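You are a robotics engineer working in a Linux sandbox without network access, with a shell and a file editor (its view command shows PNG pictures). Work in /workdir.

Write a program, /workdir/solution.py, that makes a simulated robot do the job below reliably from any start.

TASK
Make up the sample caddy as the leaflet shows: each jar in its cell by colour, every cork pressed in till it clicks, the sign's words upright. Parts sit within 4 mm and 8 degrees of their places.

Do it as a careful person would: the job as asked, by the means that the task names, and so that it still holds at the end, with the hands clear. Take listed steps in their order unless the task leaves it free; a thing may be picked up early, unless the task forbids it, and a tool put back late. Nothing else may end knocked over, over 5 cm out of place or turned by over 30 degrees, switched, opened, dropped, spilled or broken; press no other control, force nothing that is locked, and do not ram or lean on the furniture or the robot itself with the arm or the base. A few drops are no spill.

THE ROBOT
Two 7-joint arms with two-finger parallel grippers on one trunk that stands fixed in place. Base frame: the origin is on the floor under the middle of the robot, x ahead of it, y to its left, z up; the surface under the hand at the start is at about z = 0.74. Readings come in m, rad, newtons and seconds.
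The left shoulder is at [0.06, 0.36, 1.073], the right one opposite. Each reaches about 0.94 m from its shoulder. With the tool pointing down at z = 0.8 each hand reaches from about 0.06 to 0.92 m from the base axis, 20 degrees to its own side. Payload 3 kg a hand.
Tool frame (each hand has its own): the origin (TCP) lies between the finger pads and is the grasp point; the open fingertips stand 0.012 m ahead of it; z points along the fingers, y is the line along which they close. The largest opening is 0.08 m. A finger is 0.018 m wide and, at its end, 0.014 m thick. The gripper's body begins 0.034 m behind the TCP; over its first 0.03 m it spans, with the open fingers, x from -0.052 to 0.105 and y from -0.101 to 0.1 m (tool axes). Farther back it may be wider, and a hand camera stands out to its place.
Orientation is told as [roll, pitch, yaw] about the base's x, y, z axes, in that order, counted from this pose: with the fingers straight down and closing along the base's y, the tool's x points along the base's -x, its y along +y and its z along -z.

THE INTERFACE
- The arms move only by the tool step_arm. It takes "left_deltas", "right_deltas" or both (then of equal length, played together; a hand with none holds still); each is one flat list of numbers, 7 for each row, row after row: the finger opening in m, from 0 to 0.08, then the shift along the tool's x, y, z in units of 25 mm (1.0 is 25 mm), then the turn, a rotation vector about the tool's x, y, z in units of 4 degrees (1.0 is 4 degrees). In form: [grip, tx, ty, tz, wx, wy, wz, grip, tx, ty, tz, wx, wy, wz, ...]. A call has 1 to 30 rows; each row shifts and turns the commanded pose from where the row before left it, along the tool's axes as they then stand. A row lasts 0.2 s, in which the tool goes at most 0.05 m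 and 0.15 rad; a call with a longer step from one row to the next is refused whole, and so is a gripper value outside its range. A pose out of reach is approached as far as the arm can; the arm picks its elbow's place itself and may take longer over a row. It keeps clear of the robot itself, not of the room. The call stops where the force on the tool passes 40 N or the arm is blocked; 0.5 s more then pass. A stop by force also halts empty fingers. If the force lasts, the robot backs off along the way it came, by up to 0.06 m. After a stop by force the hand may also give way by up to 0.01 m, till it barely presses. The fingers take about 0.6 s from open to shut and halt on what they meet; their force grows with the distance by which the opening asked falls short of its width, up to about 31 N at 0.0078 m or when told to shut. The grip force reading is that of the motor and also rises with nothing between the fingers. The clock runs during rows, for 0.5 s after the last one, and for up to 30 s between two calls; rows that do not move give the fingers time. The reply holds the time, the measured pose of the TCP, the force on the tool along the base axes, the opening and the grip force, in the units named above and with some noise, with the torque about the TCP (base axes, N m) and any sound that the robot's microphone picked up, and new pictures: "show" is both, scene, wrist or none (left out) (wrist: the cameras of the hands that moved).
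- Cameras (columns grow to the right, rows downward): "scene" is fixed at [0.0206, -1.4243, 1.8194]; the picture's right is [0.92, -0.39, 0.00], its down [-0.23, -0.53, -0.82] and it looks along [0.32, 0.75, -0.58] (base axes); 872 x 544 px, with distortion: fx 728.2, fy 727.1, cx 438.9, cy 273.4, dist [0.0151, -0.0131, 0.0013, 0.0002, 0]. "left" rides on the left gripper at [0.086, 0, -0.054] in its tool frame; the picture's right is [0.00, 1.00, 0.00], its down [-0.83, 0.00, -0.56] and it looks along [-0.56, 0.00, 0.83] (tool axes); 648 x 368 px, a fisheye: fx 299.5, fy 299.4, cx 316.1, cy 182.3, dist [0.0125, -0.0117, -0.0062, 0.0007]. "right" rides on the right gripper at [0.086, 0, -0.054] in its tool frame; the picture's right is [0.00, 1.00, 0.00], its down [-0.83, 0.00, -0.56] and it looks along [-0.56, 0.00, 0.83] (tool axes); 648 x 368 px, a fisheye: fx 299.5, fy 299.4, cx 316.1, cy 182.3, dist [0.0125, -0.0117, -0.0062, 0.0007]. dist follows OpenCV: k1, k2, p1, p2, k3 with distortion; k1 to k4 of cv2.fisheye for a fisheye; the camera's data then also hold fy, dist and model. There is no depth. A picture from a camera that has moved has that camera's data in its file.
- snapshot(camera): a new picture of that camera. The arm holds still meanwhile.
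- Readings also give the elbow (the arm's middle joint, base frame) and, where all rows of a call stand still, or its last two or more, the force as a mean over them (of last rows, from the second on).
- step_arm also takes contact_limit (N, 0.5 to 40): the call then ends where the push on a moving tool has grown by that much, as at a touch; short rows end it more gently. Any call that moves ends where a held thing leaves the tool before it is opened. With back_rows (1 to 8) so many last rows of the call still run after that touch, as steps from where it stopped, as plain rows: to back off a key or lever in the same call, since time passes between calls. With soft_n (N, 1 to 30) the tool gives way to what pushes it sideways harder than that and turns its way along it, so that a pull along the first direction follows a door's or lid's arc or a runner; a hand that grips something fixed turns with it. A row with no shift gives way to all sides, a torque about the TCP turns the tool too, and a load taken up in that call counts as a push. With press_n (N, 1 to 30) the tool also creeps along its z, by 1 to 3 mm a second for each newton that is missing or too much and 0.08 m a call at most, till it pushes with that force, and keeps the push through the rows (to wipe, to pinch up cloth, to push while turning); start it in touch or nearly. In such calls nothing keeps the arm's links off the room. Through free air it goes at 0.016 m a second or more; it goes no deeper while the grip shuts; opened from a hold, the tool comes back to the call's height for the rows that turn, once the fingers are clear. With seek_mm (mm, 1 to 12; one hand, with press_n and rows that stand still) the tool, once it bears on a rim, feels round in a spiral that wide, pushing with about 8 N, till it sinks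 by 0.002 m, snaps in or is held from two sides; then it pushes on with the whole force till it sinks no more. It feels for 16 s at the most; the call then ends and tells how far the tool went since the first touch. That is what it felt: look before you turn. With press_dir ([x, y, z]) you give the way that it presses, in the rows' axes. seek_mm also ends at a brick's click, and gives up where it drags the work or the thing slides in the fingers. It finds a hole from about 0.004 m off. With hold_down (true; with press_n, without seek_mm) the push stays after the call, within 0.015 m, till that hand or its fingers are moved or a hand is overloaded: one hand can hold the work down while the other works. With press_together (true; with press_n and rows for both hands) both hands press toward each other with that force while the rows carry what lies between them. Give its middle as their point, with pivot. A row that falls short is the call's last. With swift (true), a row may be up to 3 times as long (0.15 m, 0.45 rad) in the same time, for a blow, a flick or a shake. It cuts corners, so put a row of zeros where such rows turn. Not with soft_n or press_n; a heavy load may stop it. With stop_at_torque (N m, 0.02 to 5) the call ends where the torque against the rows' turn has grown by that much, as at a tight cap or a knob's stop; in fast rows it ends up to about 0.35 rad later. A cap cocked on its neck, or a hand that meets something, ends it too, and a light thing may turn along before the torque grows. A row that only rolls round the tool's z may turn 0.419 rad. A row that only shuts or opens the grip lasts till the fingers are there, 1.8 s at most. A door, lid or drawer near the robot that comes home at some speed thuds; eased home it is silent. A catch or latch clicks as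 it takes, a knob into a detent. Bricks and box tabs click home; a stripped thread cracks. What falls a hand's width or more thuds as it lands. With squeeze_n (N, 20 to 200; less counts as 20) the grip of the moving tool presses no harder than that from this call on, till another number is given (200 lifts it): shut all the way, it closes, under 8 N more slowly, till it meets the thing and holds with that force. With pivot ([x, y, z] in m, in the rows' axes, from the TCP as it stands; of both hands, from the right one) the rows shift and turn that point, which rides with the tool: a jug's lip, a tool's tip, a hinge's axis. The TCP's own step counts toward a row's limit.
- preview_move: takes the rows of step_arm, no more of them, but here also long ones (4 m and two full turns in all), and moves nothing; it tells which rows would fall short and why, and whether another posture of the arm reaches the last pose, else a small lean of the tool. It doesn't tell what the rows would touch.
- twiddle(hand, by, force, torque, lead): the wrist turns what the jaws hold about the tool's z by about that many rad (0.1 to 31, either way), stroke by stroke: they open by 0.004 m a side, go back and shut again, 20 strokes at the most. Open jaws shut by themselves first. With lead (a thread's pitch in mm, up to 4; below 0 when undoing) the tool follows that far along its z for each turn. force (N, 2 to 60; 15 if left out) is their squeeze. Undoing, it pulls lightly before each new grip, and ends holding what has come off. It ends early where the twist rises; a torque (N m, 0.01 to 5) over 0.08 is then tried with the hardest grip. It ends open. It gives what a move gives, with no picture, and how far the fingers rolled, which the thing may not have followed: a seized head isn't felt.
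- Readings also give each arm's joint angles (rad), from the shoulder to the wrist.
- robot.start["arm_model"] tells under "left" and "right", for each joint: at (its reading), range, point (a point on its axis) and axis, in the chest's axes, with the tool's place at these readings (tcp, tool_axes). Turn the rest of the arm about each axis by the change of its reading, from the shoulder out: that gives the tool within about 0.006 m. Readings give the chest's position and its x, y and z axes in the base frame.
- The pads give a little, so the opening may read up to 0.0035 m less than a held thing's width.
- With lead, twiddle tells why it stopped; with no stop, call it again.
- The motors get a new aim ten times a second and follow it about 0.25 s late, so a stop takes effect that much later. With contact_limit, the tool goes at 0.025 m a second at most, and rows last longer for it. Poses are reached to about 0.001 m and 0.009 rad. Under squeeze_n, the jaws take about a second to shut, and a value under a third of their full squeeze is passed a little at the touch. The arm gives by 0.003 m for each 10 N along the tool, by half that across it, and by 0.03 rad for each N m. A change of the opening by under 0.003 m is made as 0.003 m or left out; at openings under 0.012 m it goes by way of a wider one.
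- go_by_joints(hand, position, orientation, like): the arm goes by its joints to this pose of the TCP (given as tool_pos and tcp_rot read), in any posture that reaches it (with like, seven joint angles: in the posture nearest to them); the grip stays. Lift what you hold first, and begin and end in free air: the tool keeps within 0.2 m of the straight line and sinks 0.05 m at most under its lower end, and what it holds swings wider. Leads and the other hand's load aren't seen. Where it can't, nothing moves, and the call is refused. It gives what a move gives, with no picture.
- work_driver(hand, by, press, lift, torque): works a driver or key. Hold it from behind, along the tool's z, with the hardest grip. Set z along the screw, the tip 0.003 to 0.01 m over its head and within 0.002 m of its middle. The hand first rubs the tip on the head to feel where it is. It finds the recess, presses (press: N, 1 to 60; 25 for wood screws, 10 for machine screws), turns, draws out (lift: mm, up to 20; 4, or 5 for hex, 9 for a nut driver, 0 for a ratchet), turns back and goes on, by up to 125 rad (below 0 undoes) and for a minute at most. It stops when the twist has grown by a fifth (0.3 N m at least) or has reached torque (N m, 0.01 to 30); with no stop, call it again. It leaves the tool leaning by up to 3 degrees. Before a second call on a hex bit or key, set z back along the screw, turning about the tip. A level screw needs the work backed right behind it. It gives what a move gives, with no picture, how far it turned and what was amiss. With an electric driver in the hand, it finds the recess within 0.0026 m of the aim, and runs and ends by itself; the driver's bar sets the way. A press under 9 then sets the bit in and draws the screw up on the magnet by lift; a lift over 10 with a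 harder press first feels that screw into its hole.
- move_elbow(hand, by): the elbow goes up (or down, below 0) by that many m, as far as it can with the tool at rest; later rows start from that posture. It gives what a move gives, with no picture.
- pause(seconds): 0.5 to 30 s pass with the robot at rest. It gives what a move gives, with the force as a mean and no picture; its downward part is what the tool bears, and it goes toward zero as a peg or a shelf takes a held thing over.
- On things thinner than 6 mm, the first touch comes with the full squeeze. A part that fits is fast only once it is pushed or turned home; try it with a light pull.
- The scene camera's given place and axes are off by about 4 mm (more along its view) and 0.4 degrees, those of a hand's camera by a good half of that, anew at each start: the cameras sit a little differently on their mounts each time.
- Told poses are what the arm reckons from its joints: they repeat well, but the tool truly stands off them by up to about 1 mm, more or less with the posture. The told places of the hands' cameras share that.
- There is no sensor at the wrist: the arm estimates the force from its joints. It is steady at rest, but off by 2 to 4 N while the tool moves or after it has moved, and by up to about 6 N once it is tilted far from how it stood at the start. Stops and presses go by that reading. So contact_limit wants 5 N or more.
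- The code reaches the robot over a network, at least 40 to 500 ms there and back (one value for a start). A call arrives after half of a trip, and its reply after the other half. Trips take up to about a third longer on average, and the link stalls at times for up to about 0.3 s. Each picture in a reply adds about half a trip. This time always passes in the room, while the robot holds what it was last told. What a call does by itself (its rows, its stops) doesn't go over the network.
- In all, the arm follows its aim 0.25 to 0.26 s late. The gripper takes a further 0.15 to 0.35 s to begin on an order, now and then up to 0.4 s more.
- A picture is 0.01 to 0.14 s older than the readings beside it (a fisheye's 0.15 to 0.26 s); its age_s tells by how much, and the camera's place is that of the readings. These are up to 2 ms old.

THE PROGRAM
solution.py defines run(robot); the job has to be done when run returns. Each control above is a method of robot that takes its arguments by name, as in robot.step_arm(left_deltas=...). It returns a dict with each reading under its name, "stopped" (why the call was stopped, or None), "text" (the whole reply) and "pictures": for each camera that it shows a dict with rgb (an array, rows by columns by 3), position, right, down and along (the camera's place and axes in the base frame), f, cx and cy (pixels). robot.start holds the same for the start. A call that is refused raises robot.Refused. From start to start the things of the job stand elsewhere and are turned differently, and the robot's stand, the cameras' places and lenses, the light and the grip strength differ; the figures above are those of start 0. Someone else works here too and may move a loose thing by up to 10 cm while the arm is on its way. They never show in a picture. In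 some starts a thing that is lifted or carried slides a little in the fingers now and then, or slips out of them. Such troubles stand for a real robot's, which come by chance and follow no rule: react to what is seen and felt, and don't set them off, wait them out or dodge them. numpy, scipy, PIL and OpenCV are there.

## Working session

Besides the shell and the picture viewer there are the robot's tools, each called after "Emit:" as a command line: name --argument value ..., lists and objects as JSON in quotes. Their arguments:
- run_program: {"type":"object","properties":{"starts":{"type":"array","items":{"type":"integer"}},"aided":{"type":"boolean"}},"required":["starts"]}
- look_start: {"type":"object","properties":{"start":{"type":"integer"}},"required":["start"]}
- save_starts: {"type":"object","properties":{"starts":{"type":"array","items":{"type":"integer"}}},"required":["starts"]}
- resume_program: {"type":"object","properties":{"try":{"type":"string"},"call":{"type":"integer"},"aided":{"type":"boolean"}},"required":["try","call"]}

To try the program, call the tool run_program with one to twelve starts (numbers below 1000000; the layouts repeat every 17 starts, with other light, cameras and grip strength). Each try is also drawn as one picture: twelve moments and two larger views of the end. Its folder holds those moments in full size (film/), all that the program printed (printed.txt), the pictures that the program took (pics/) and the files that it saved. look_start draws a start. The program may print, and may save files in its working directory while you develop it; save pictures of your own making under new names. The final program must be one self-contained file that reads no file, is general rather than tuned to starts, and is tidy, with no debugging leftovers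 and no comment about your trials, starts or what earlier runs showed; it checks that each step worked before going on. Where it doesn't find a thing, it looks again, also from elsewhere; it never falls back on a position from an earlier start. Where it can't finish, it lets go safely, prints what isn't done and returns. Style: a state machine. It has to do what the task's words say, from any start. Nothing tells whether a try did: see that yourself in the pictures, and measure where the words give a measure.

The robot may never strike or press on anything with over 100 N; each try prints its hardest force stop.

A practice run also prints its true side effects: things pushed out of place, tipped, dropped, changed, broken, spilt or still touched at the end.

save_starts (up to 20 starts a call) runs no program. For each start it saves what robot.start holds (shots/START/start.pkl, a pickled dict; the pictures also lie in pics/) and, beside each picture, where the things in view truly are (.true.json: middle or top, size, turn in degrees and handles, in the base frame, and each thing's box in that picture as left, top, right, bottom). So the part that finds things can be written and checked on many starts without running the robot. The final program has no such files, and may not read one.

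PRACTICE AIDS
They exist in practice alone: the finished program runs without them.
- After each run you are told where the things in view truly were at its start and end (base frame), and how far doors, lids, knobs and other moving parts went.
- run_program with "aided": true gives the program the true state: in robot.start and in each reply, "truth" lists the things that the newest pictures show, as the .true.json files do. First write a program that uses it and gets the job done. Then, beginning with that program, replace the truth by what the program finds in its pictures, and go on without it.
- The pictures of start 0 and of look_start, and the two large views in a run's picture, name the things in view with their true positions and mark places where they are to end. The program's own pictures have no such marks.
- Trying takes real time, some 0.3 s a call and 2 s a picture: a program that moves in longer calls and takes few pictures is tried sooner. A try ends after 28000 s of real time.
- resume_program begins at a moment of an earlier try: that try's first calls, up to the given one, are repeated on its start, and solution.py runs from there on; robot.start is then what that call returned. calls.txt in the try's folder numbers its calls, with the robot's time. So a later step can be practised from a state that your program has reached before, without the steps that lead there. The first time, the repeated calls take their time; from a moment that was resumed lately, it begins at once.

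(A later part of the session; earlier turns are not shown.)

View /workdir/v/a.png

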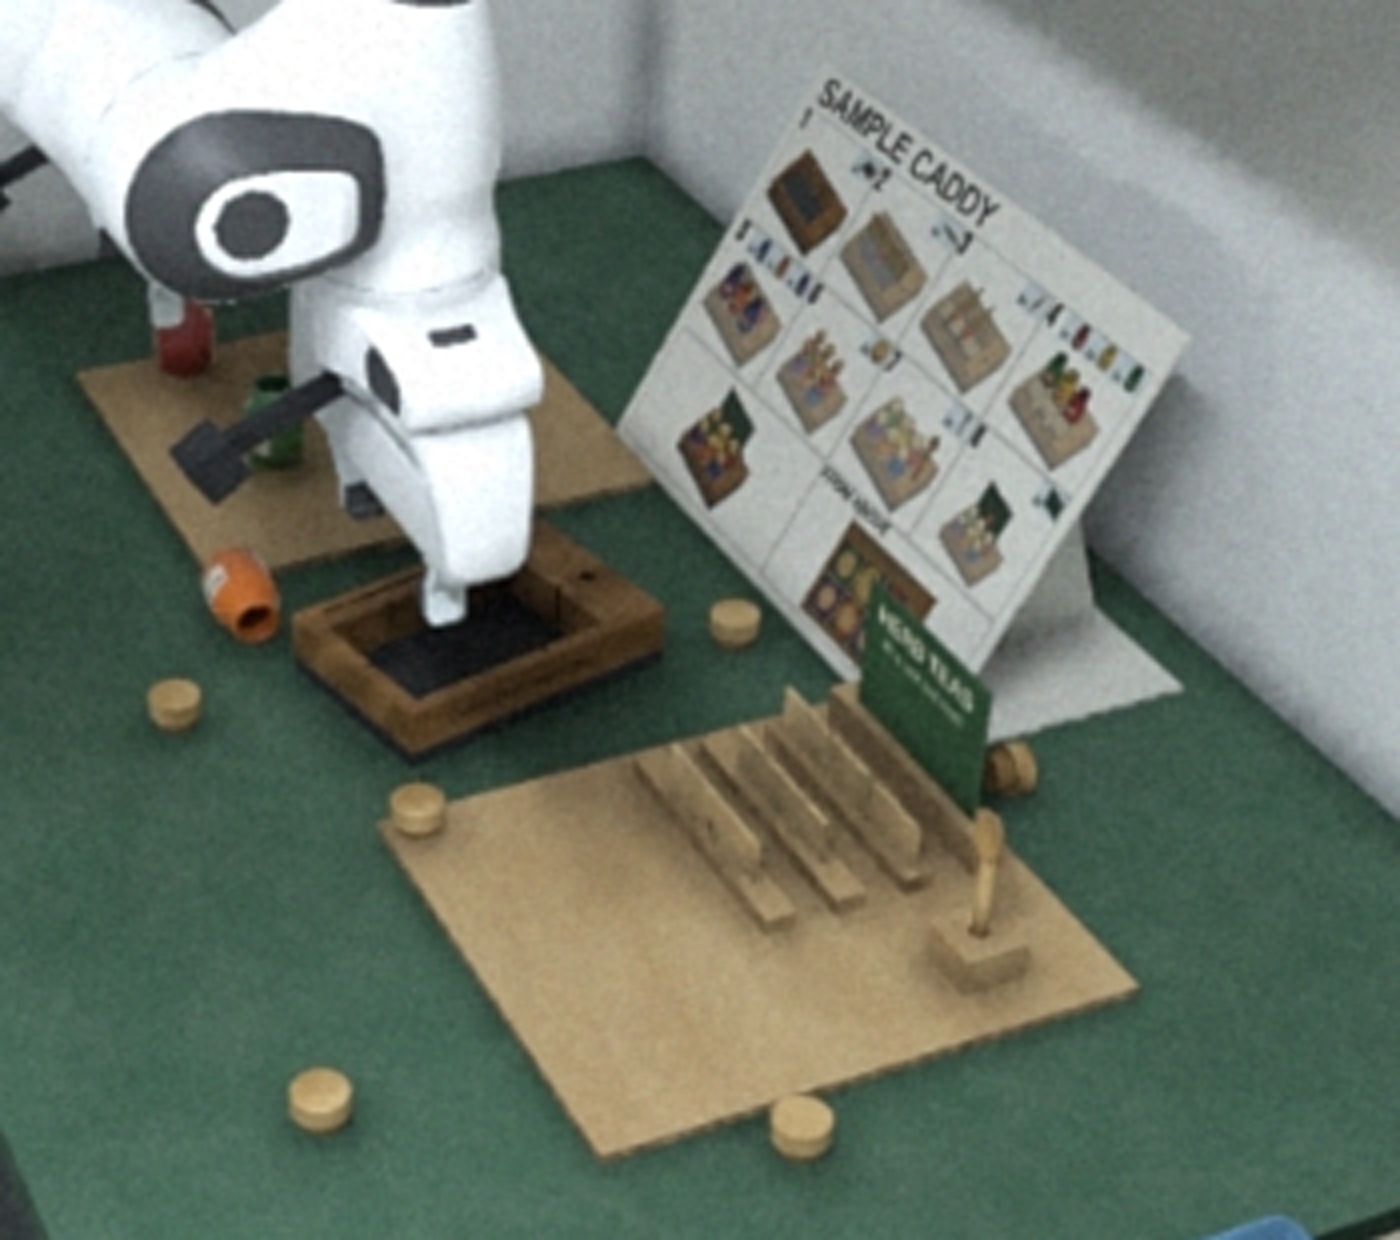

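View /workdir/v/s0.png

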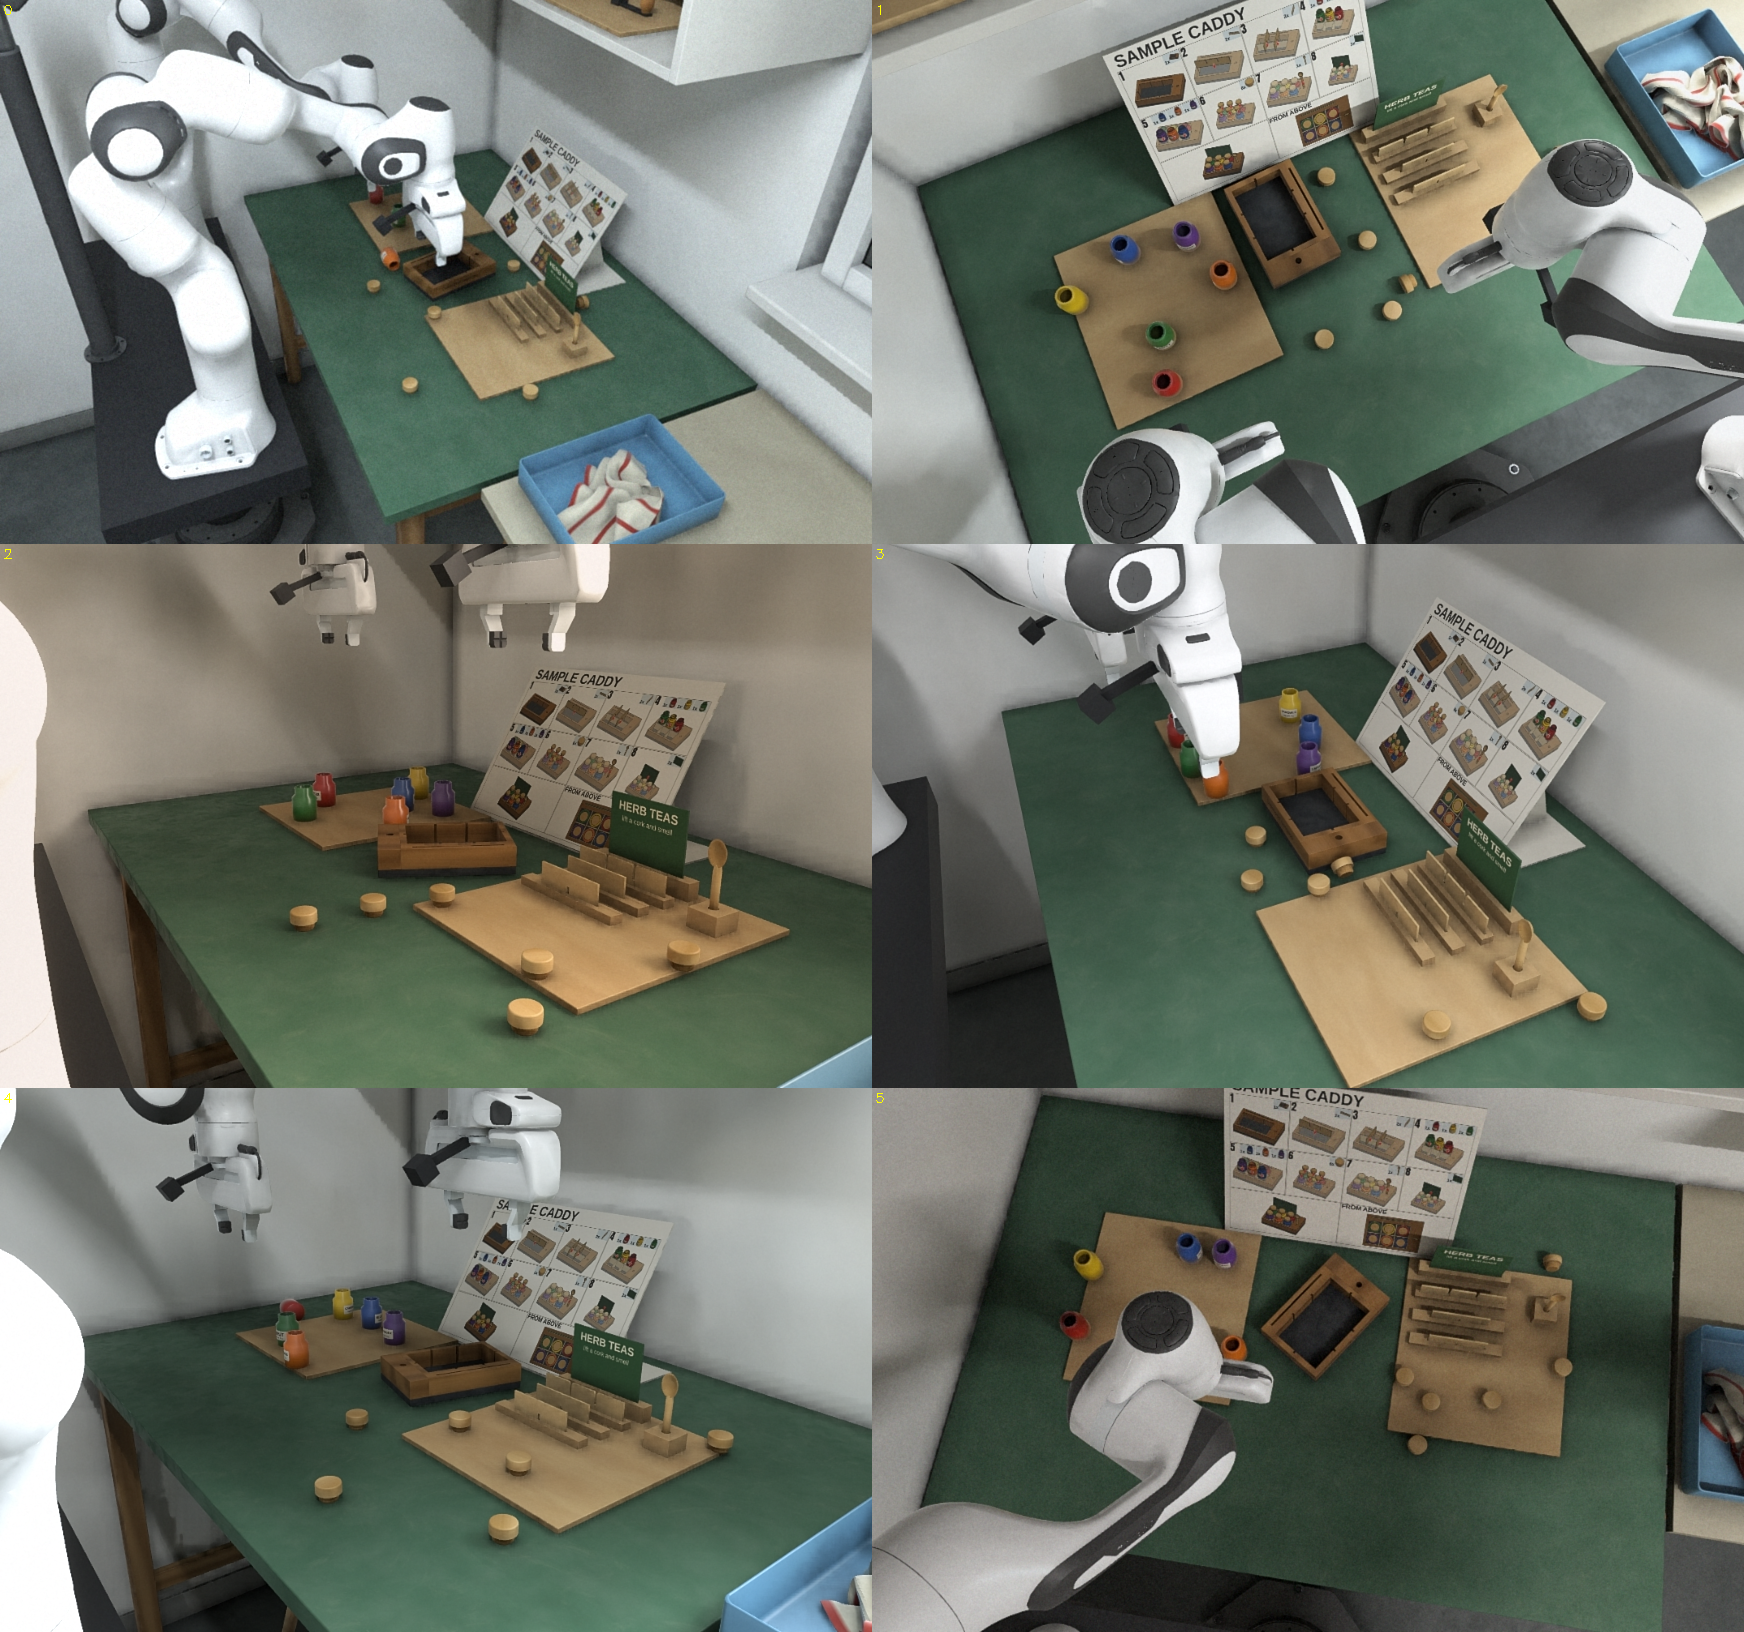

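View /workdir/v/s1.png

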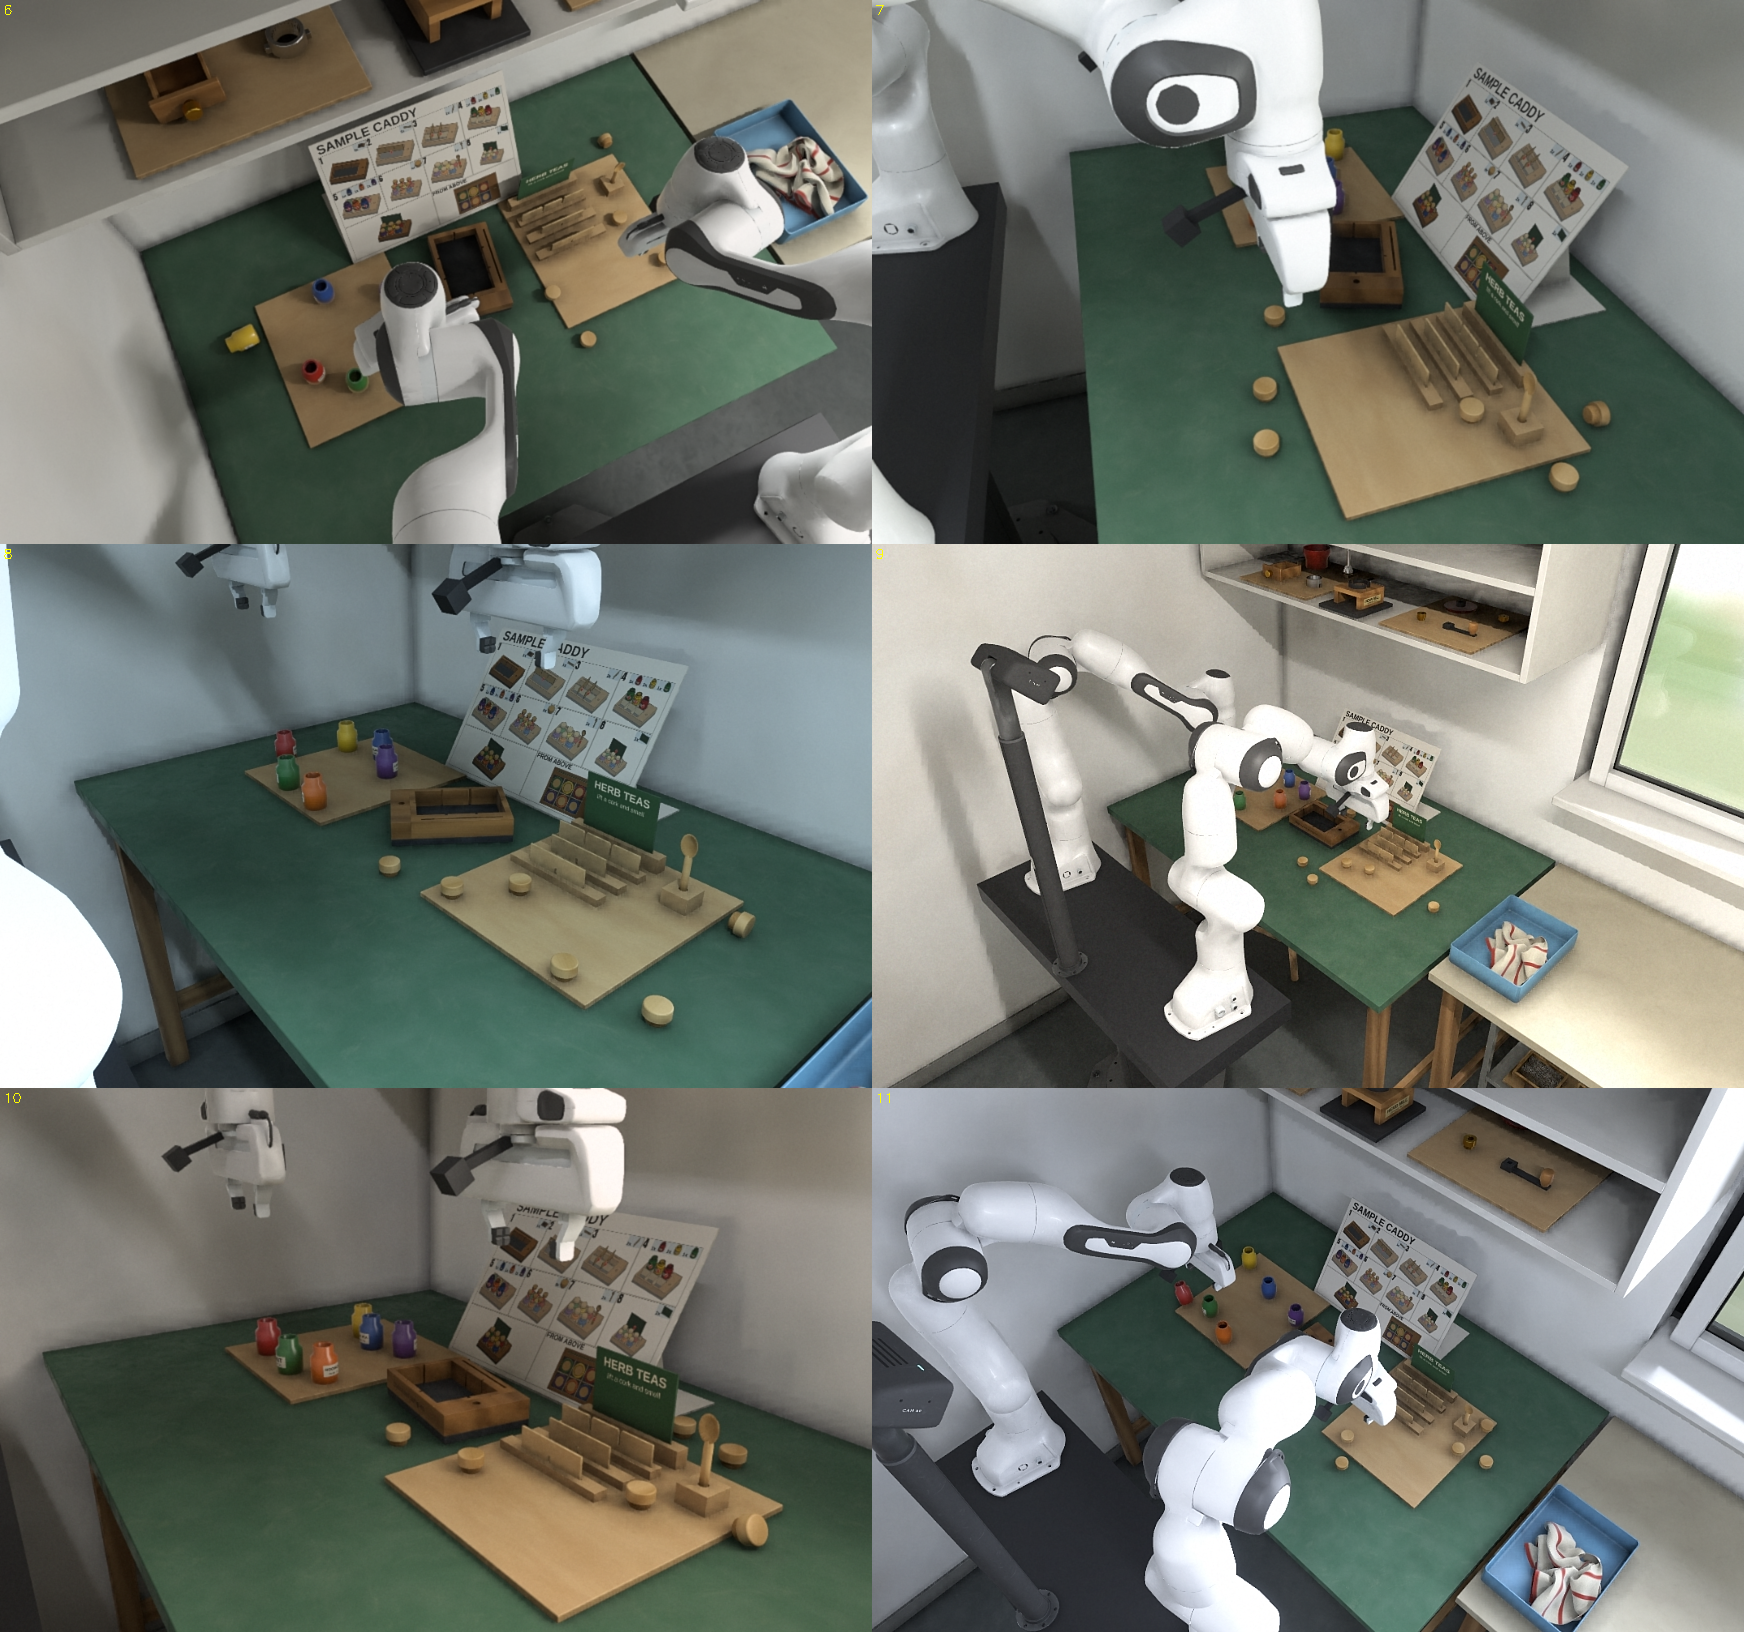

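View /workdir/v/s2.png

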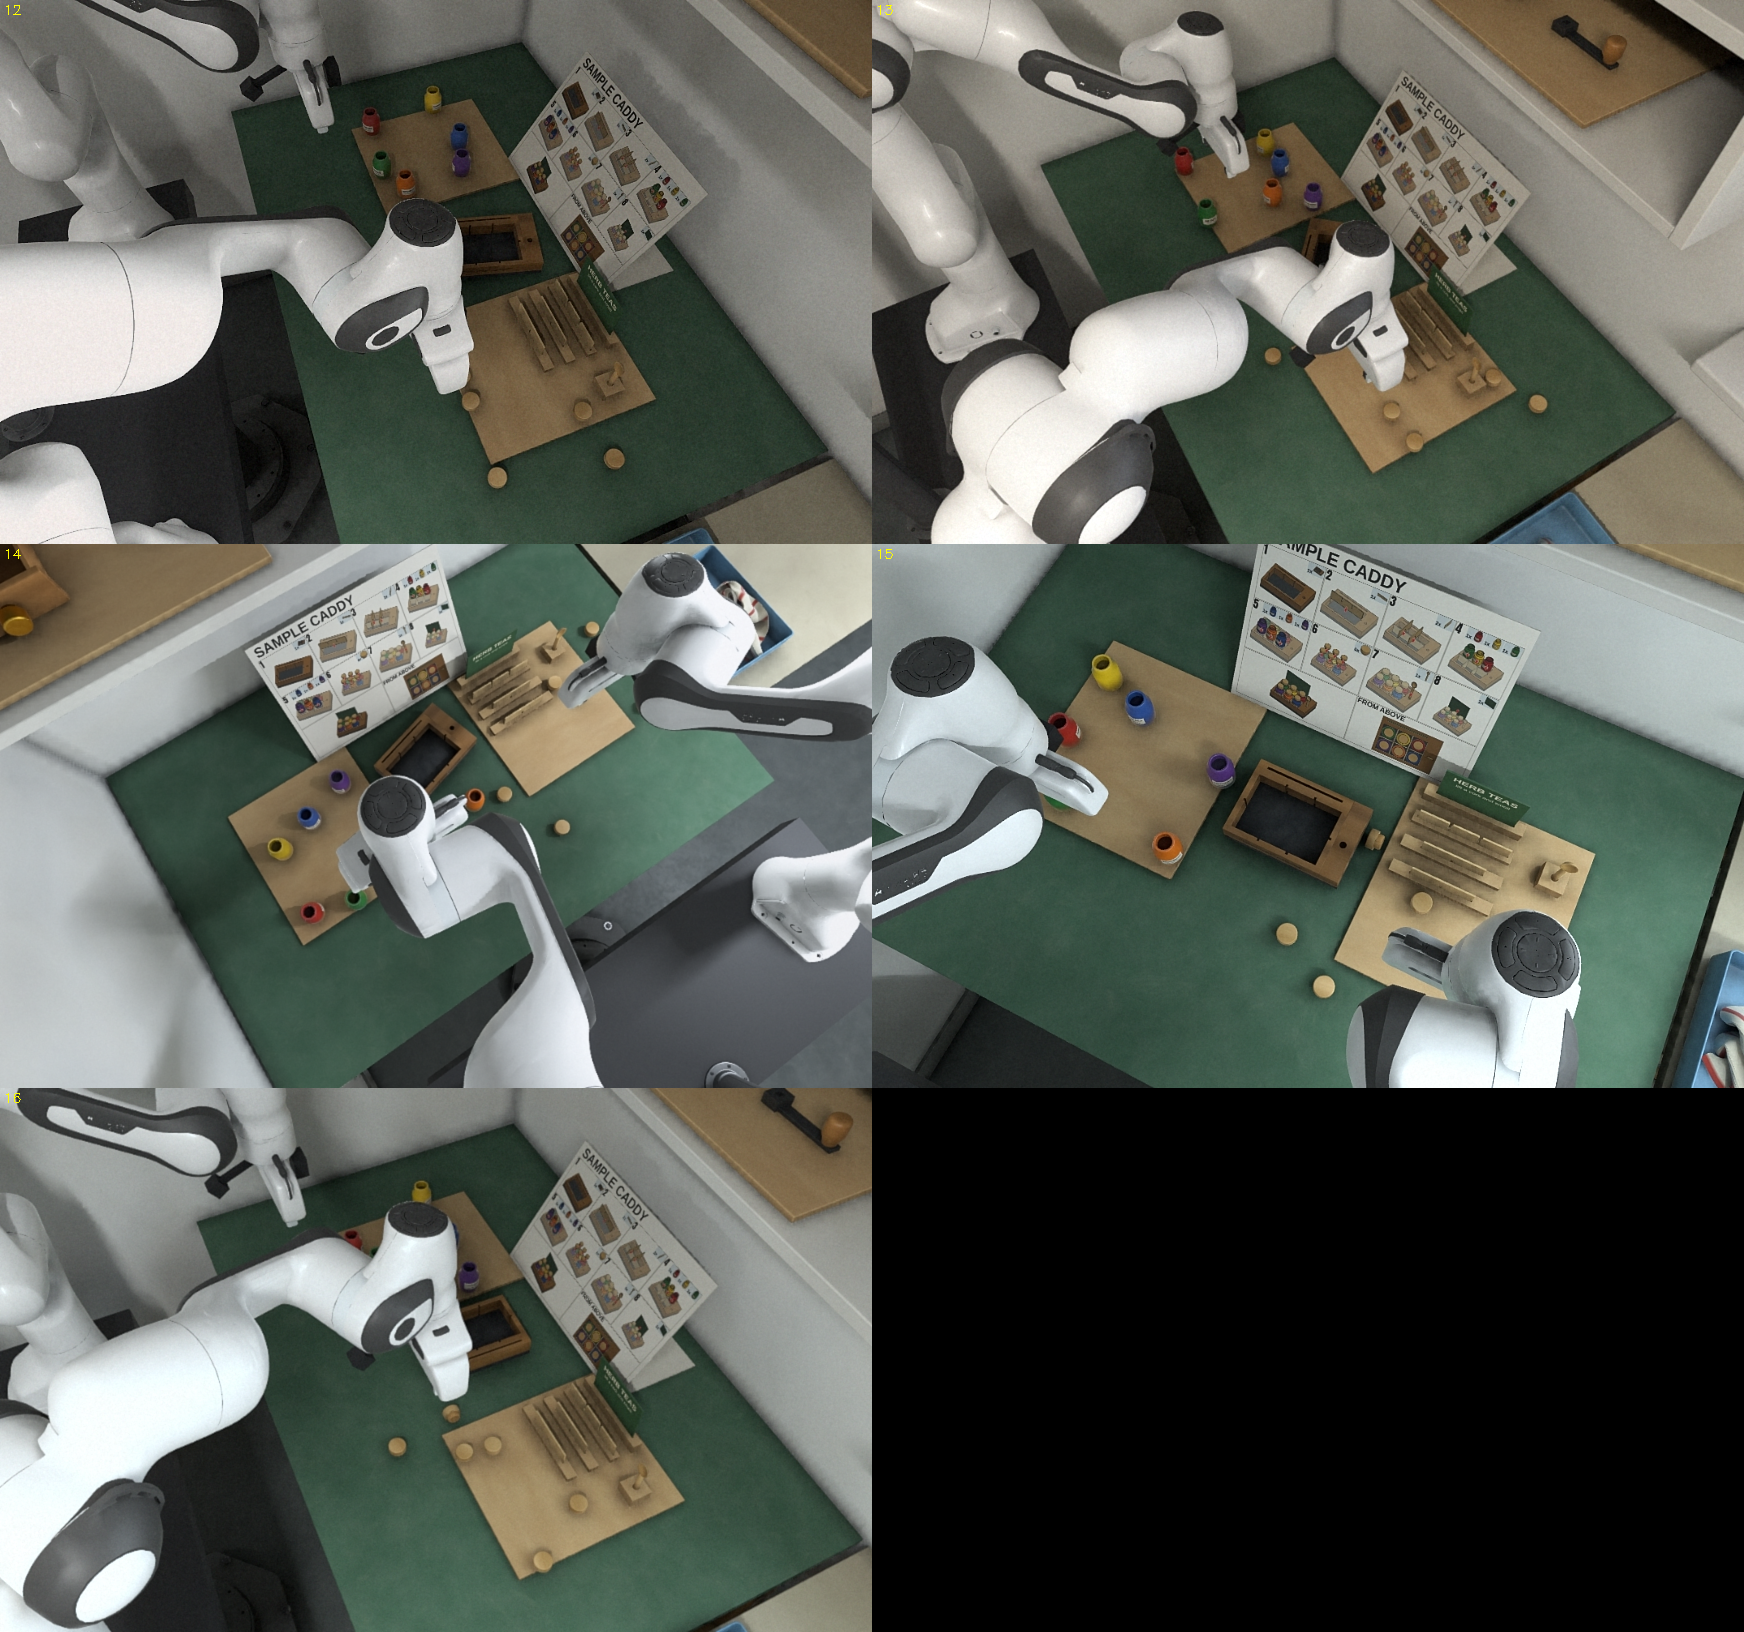

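```bash
cd /workdir; python3 - <<'EOF'
import json,pickle
for i in range(17):
    seen={}
    for c in ['scene','left','right']:
        for t in json.load(open(f'shots/{i}/pics/000_{c}.true.json'))['things']:
            seen[(t['name'],tuple(t['centre']))]=t
    s=pickle.load(open(f'shots/{i}/start.pkl','rb'))
    print('==',i,s['left_tool_pos'],s['left_tcp_rot'],s['right_tool_pos'],s['right_tcp_rot'],s['chest position'])
    by={}
    for (n,c),t in seen.items():
        by.setdefault(n,[]).append('(%.3f %.3f %.3f y%d%s)'%(*c,t['yaw'],' T%d'%t['tilt'] if t['tilt'] else ''))
    for n,v in by.items(): print('  ',n,' '.join(v))
EOF
```

```text
== 0 [0.4798, 0.0708, 1.0075] [0.0, 0.0, 0.0] [0.4695, -0.3581, 1.0712] [0.0, 0.0, 0.0] [-0.0, 0.0, 1.073]
   sample caddy (0.655 -0.043 0.762 y12)
   long divider (0.791 -0.272 0.768 y-90)
   short divider (0.746 -0.272 0.768 y-90) (0.701 -0.272 0.768 y-90)
   sample jar (0.624 0.237 0.778 y-80) (0.709 0.365 0.778 y70) (0.610 0.387 0.778 y-141) (0.736 0.165 0.778 y-16) (0.535 0.061 0.761 y175 T90) (0.751 0.258 0.778 y-90)
   sample spoon (0.786 -0.422 0.802 y-90)
   header sign (0.836 -0.272 0.805 y-90)
   cork stopper (0.411 -0.385 0.751 y25) (0.894 -0.286 0.756 y64 T94) (0.458 -0.023 0.751 y-99) (0.819 -0.081 0.751 y173)
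== 1 [0.394, 0.4066, 1.0992] [0.002, 0.002, -0.002] [0.4829, -0.0491, 1.0313] [0.0, 0.0, 0.0] [0.0, -0.0001, 1.0729]
   sample caddy (0.742 0.167 0.762 y-177)
   long divider (0.791 -0.122 0.768 y-90)
   short divider (0.746 -0.122 0.768 y-90) (0.701 -0.122 0.768 y-90)
   sample jar (0.642 0.433 0.778 y-96) (0.762 0.548 0.778 y139) (0.563 0.452 0.778 y89) (0.787 0.329 0.778 y-117) (0.696 0.297 0.778 y158) (0.808 0.435 0.778 y-173)
   sample spoon (0.786 -0.272 0.802 y-90)
   header sign (0.836 -0.122 0.805 y-90)
   cork stopper (0.525 0.185 0.751 y129) (0.795 0.056 0.751 y59) (0.656 -0.350 0.756 y171 T94) (0.654 0.041 0.751 y127)
== 2 [0.6164, 0.3021, 1.0651] [0.0, 0.0, 0.002] [0.598, -0.1949, 1.0759] [-0.002, 0.002, 0.0] [-0.0, -0.0002, 1.073]
   sample caddy (0.662 0.060 0.762 y152)
   long divider (0.791 -0.172 0.768 y-90)
   short divider (0.746 -0.172 0.768 y-90) (0.701 -0.172 0.768 y-90)
   sample jar (0.570 0.373 0.778 y122) (0.821 0.401 0.778 y174) (0.641 0.448 0.778 y-90) (0.795 0.268 0.778 y177) (0.667 0.215 0.778 y78) (0.748 0.333 0.778 y79)
   sample spoon (0.786 -0.322 0.802 y-90)
   header sign (0.836 -0.172 0.805 y-90)
   cork stopper (0.394 -0.050 0.751 y69) (0.482 -0.058 0.751 y15) (0.680 -0.368 0.759 y34) (0.541 -0.302 0.759 y156)
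== 3 [0.4831, 0.2739, 0.9943] [0.0, 0.0, 0.0] [0.5139, -0.1138, 1.0647] [0.0, 0.0, 0.0] [-0.0001, 0.0001, 1.073]
   sample caddy (0.746 0.068 0.762 y-90)
   long divider (0.841 -0.172 0.768 y-90)
   short divider (0.796 -0.172 0.768 y-90) (0.751 -0.172 0.768 y-90)
   sample jar (0.601 0.300 0.778 y-156) (0.832 0.408 0.778 y-32) (0.606 0.407 0.778 y59) (0.785 0.210 0.778 y33) (0.620 0.225 0.778 y-146) (0.826 0.296 0.778 y-149)
   sample spoon (0.836 -0.322 0.802 y-90)
   header sign (0.886 -0.172 0.805 y-90)
   cork stopper (0.637 0.077 0.751 y49) (0.893 -0.395 0.751 y105) (0.704 -0.348 0.759 y-79) (0.677 -0.074 0.759 y-165)
== 4 [0.493, 0.2368, 1.0009] [0.0, -0.002, -0.004] [0.6291, -0.1821, 1.0501] [0.0, 0.002, 0.002] [-0.0, -0.0002, 1.0728]
   sample caddy (0.763 0.050 0.762 y167)
   long divider (0.841 -0.172 0.768 y-90)
   short divider (0.796 -0.172 0.768 y-90) (0.751 -0.172 0.768 y-90)
   sample jar (0.634 0.380 0.778 y-81) (0.809 0.474 0.778 y23) (0.727 0.555 0.761 y172 T90) (0.801 0.268 0.778 y-90) (0.594 0.266 0.778 y-113) (0.821 0.380 0.778 y34)
   sample spoon (0.836 -0.322 0.802 y-90)
   header sign (0.886 -0.172 0.805 y-90)
   cork stopper (0.420 -0.154 0.751 y-174) (0.551 -0.003 0.751 y147) (0.892 -0.368 0.759 y-153) (0.655 -0.111 0.759 y50)
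== 5 [0.4944, 0.158, 1.0454] [0.0, 0.0, 0.002] [0.5113, -0.832, 0.9922] [0.0, 0.0, 0.0] [-0.0, -0.0001, 1.073]
   sample caddy (0.714 0.015 0.762 y-33)
   long divider (0.791 -0.222 0.768 y-90)
   short divider (0.746 -0.222 0.768 y-90) (0.701 -0.222 0.768 y-90)
   sample jar (0.598 0.286 0.778 y-26) (0.741 0.454 0.778 y84) (0.624 0.450 0.778 y85) (0.800 0.214 0.778 y-100) (0.625 0.164 0.778 y96) (0.801 0.280 0.778 y12)
   sample spoon (0.786 -0.372 0.802 y-90)
   header sign (0.836 -0.222 0.805 y-90)
   cork stopper (0.608 -0.293 0.759 y-142) (0.626 -0.139 0.759 y-7) (0.884 -0.381 0.756 y-93 T94) (0.512 -0.176 0.751 y86)
== 6 [0.5332, 0.2093, 1.0669] [0.0, 0.002, 0.0] [0.544, -0.2769, 1.0257] [0.002, 0.0, 0.0] [0.0001, -0.0, 1.0729]
   sample caddy (0.729 0.013 0.762 y171)
   long divider (0.791 -0.222 0.768 y-90)
   short divider (0.746 -0.222 0.768 y-90) (0.701 -0.222 0.768 y-90)
   sample jar (0.611 0.322 0.778 y35) (0.796 0.505 0.761 y-177 T90) (0.665 0.395 0.778 y-36) (0.758 0.186 0.778 y-54) (0.663 0.237 0.778 y8) (0.818 0.313 0.778 y161)
   sample spoon (0.786 -0.372 0.802 y-90)
   header sign (0.836 -0.222 0.805 y-90)
   cork stopper (0.893 -0.420 0.756 y111 T94) (0.578 -0.382 0.759 y-85) (0.704 -0.344 0.759 y79) (0.567 0.031 0.751 y-24)
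== 7 [0.4867, 0.1683, 1.0206] [0.0, 0.0, 0.0] [0.5432, -0.3496, 1.0323] [0.0, 0.0, 0.0] [-0.0, -0.0, 1.073]
   sample caddy (0.765 -0.029 0.762 y-109)
   long divider (0.841 -0.272 0.768 y-90)
   short divider (0.796 -0.272 0.768 y-90) (0.751 -0.272 0.768 y-90)
   sample jar (0.639 0.321 0.778 y51) (0.859 0.372 0.778 y98) (0.667 0.462 0.770 y165) (0.785 0.165 0.778 y-64) (0.640 0.166 0.778 y89) (0.801 0.258 0.778 y-90)
   sample spoon (0.836 -0.422 0.802 y-90)
   header sign (0.886 -0.272 0.805 y-90)
   cork stopper (0.520 -0.345 0.751 y-130) (0.541 -0.255 0.751 y123) (0.594 -0.110 0.751 y93) (0.847 -0.503 0.751 y-150)
== 8 [0.5611, 0.3214, 1.094] [0.0, 0.0, 0.0] [0.642, -0.1784, 1.0978] [0.0, 0.002, 0.0] [-0.0001, -0.0001, 1.0731]
   sample caddy (0.751 0.069 0.762 y145)
   long divider (0.841 -0.172 0.768 y-90)
   short divider (0.796 -0.172 0.768 y-90) (0.751 -0.172 0.768 y-90)
   sample jar (0.613 0.378 0.778 y-132) (0.806 0.479 0.778 y77) (0.686 0.530 0.770 y64) (0.788 0.306 0.778 y48) (0.608 0.270 0.778 y-136) (0.833 0.386 0.778 y-60)
   sample spoon (0.836 -0.322 0.802 y-90)
   header sign (0.886 -0.172 0.805 y-90)
   cork stopper (0.583 0.006 0.751 y45) (0.599 -0.324 0.759 y-124) (0.609 -0.109 0.759 y-11) (0.688 -0.162 0.759 y-22)
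== 9 [0.5185, 0.1825, 1.0142] [0.0, 0.0, 0.002] [0.5823, -0.3117, 1.0028] [0.002, 0.0, 0.0] [0.0003, -0.0002, 1.0729]
   sample caddy (0.746 -0.032 0.762 y-90)
   long divider (0.841 -0.272 0.768 y-90)
   short divider (0.796 -0.272 0.768 y-90) (0.751 -0.272 0.768 y-90)
   sample jar (0.625 0.254 0.778 y168) (0.800 0.399 0.778 y-17) (0.670 0.468 0.770 y172) (0.829 0.146 0.778 y63) (0.730 0.165 0.778 y111) (0.846 0.242 0.778 y-138)
   sample spoon (0.836 -0.422 0.802 y-90)
   header sign (0.886 -0.272 0.805 y-90)
   cork stopper (0.673 -0.297 0.759 y-19) (0.865 -0.044 0.751 y-156) (0.562 -0.122 0.751 y-117) (0.683 -0.533 0.751 y-9)
== 10 [0.5173, 0.2232, 1.0294] [0.0, 0.0, 0.0] [0.6332, -0.2474, 1.0358] [0.0, 0.0, 0.0] [-0.0, -0.0, 1.073]
   sample caddy (0.721 0.005 0.762 y-98)
   long divider (0.791 -0.222 0.768 y-90)
   short divider (0.746 -0.222 0.768 y-90) (0.701 -0.222 0.768 y-90)
   sample jar (0.580 0.273 0.778 y-90) (0.771 0.376 0.778 y26) (0.587 0.384 0.778 y-150) (0.777 0.238 0.778 y67) (0.609 0.204 0.778 y20) (0.751 0.308 0.778 y-90)
   sample spoon (0.786 -0.372 0.802 y-90)
   header sign (0.836 -0.222 0.805 y-90)
   cork stopper (0.926 -0.236 0.751 y-51) (0.775 -0.436 0.755 y-140 T63) (0.907 -0.324 0.751 y38) (0.729 -0.336 0.759 y-3)
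== 11 [0.5427, 0.2269, 1.0857] [0.0, 0.0, 0.002] [0.5562, -0.2341, 1.0082] [0.0, 0.0, 0.002] [0.0001, 0.0001, 1.0732]
   sample caddy (0.709 0.060 0.762 y-5)
   long divider (0.841 -0.222 0.768 y-90)
   short divider (0.796 -0.222 0.768 y-90) (0.751 -0.222 0.768 y-90)
   sample jar (0.647 0.377 0.778 y-122) (0.854 0.440 0.778 y133) (0.628 0.472 0.775 y-163 T20) (0.792 0.180 0.778 y-97) (0.610 0.277 0.778 y101) (0.811 0.310 0.778 y83)
   sample spoon (0.836 -0.372 0.802 y-90)
   header sign (0.886 -0.222 0.805 y-90)
   cork stopper (0.771 -0.402 0.759 y70) (0.547 -0.224 0.751 y116) (0.794 -0.470 0.751 y-32) (0.568 0.124 0.751 y167)
== 12 [0.4819, 0.2382, 1.0628] [0.0, 0.0, 0.002] [0.5233, -0.2246, 0.9909] [0.0, 0.0, 0.001] [-0.0001, -0.0001, 1.073]
   sample caddy (0.760 0.041 0.762 y-15)
   long divider (0.841 -0.172 0.768 y-90)
   short divider (0.796 -0.172 0.768 y-90) (0.751 -0.172 0.768 y-90)
   sample jar (0.611 0.335 0.778 y-60) (0.801 0.506 0.778 y24) (0.630 0.485 0.778 y-54) (0.787 0.276 0.778 y-117) (0.644 0.261 0.778 y2) (0.814 0.357 0.778 y-157)
   sample spoon (0.836 -0.322 0.802 y-90)
   header sign (0.886 -0.172 0.805 y-90)
   cork stopper (0.588 -0.262 0.759 y7) (0.780 -0.439 0.751 y173) (0.591 -0.213 0.759 y-99) (0.580 0.119 0.751 y-10)
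== 13 [0.5371, 0.2486, 1.0507] [0.0, 0.0, 0.002] [0.5424, -0.2179, 1.0109] [0.0, 0.002, 0.002] [-0.0, 0.0001, 1.073]
   sample caddy (0.707 0.112 0.762 y49)
   long divider (0.791 -0.122 0.768 y-90)
   short divider (0.746 -0.122 0.768 y-90) (0.701 -0.122 0.768 y-90)
   sample jar (0.532 0.363 0.778 y-5) (0.751 0.498 0.778 y-90) (0.554 0.540 0.778 y77) (0.762 0.286 0.778 y-55) (0.688 0.344 0.778 y-94) (0.749 0.420 0.778 y52)
   sample spoon (0.786 -0.272 0.802 y-90)
   header sign (0.836 -0.122 0.805 y-90)
   cork stopper (0.621 -0.246 0.759 y-17) (0.623 -0.317 0.759 y-49) (0.489 -0.026 0.751 y119) (0.488 0.188 0.751 y-175)
== 14 [0.5243, 0.2839, 1.0645] [0.0, 0.0, 0.0] [0.5884, -0.1604, 1.0377] [0.0, 0.0, 0.0] [-0.0, 0.0001, 1.0731]
   sample caddy (0.735 0.118 0.762 y-74)
   long divider (0.791 -0.122 0.768 y-90)
   short divider (0.746 -0.122 0.768 y-90) (0.701 -0.122 0.768 y-90)
   sample jar (0.548 0.415 0.778 y167) (0.727 0.493 0.778 y133) (0.574 0.504 0.778 y23) (0.785 0.311 0.778 y-143) (0.589 0.089 0.770 y135) (0.751 0.408 0.778 y-90)
   sample spoon (0.786 -0.272 0.802 y-90)
   header sign (0.836 -0.122 0.805 y-90)
   cork stopper (0.717 -0.225 0.759 y71) (0.564 0.023 0.751 y-74) (0.783 -0.387 0.751 y86) (0.556 -0.371 0.751 y4)
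== 15 [0.5812, 0.3396, 1.0023] [0.0, 0.0, -0.001] [0.5784, -0.2254, 0.9927] [0.0, 0.0, 0.002] [0.0002, -0.0001, 1.073]
   sample caddy (0.746 0.068 0.762 y-90)
   long divider (0.841 -0.172 0.768 y-90)
   short divider (0.796 -0.172 0.768 y-90) (0.751 -0.172 0.768 y-90)
   sample jar (0.621 0.423 0.778 y-155) (0.839 0.470 0.778 y104) (0.718 0.476 0.778 y52) (0.767 0.216 0.778 y-52) (0.618 0.228 0.778 y-40) (0.806 0.387 0.778 y-91)
   sample spoon (0.836 -0.322 0.802 y-90)
   header sign (0.886 -0.172 0.805 y-90)
   cork stopper (0.776 -0.052 0.756 y-172 T94) (0.713 -0.156 0.759 y-113) (0.583 0.007 0.751 y-78) (0.537 -0.077 0.751 y-80)
== 16 [0.497, 0.268, 1.1004] [0.0, 0.0, 0.0] [0.5844, -0.1188, 1.0769] [0.0, 0.0, 0.0] [-0.0001, -0.0001, 1.0729]
   sample caddy (0.776 0.095 0.762 y178)
   long divider (0.891 -0.172 0.768 y-90)
   short divider (0.846 -0.172 0.768 y-90) (0.801 -0.172 0.768 y-90)
   sample jar (0.681 0.358 0.778 y-77) (0.851 0.507 0.778 y47) (0.650 0.429 0.778 y81) (0.838 0.235 0.778 y-2) (0.675 0.247 0.778 y9) (0.851 0.358 0.778 y-90)
   sample spoon (0.886 -0.322 0.802 y-90)
   header sign (0.936 -0.172 0.805 y-90)
   cork stopper (0.648 -0.131 0.759 y127) (0.782 -0.304 0.759 y72) (0.544 -0.064 0.751 y105) (0.665 -0.045 0.756 y179 T94)
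```

Emit:
look_start --start 15

```text
time_s: 0.0
left_tool_pos: [0.5812, 0.3396, 1.0023]
left_tcp_rot: [0.0, 0.0, -0.001]
left_ft_force: [0.0, 0.0, 0.0]
left_moment: [0.0, 0.0, 0.0]
left_gripper_width: 0.08
left_grip_force: 0.1
left_joint angles: [0.045, 0.005, -0.005, 2.251, -0.002, 0.885, 0.038]
left_elbow: [0.1438, 0.3571, 1.3891]
right_tool_pos: [0.5784, -0.2254, 0.9927]
right_tcp_rot: [0.0, 0.0, 0.002]
right_ft_force: [0.0, 0.0, 0.0]
right_moment: [0.0, 0.0, 0.0]
right_gripper_width: 0.08
right_grip_force: 0.0
right_joint angles: [0.169, 0.058, 0.084, 2.211, -0.005, 0.873, 0.257]
right_elbow: [0.158, -0.3361, 1.384]
chest position: [0.0002, -0.0001, 1.073]
chest axes: [[1.0, 0.0, 0.0], [0.0, 1.0, 0.0], [0.0, 0.0, 1.0]]
pictures: runs/002_start15/pics/000_scene.png, runs/002_start15/pics/000_right.png, runs/002_start15/pics/000_left.png
```

```bash
cd /workdir; python3 - <<'EOF'
import cv2
im=cv2.imread('shots/15/pics/000_scene.png')
cv2.imwrite('v/a.png',cv2.resize(im[0:390,340:740],None,fx=4,fy=4,interpolation=cv2.INTER_CUBIC))
EOF
```

```text
(no output)
```

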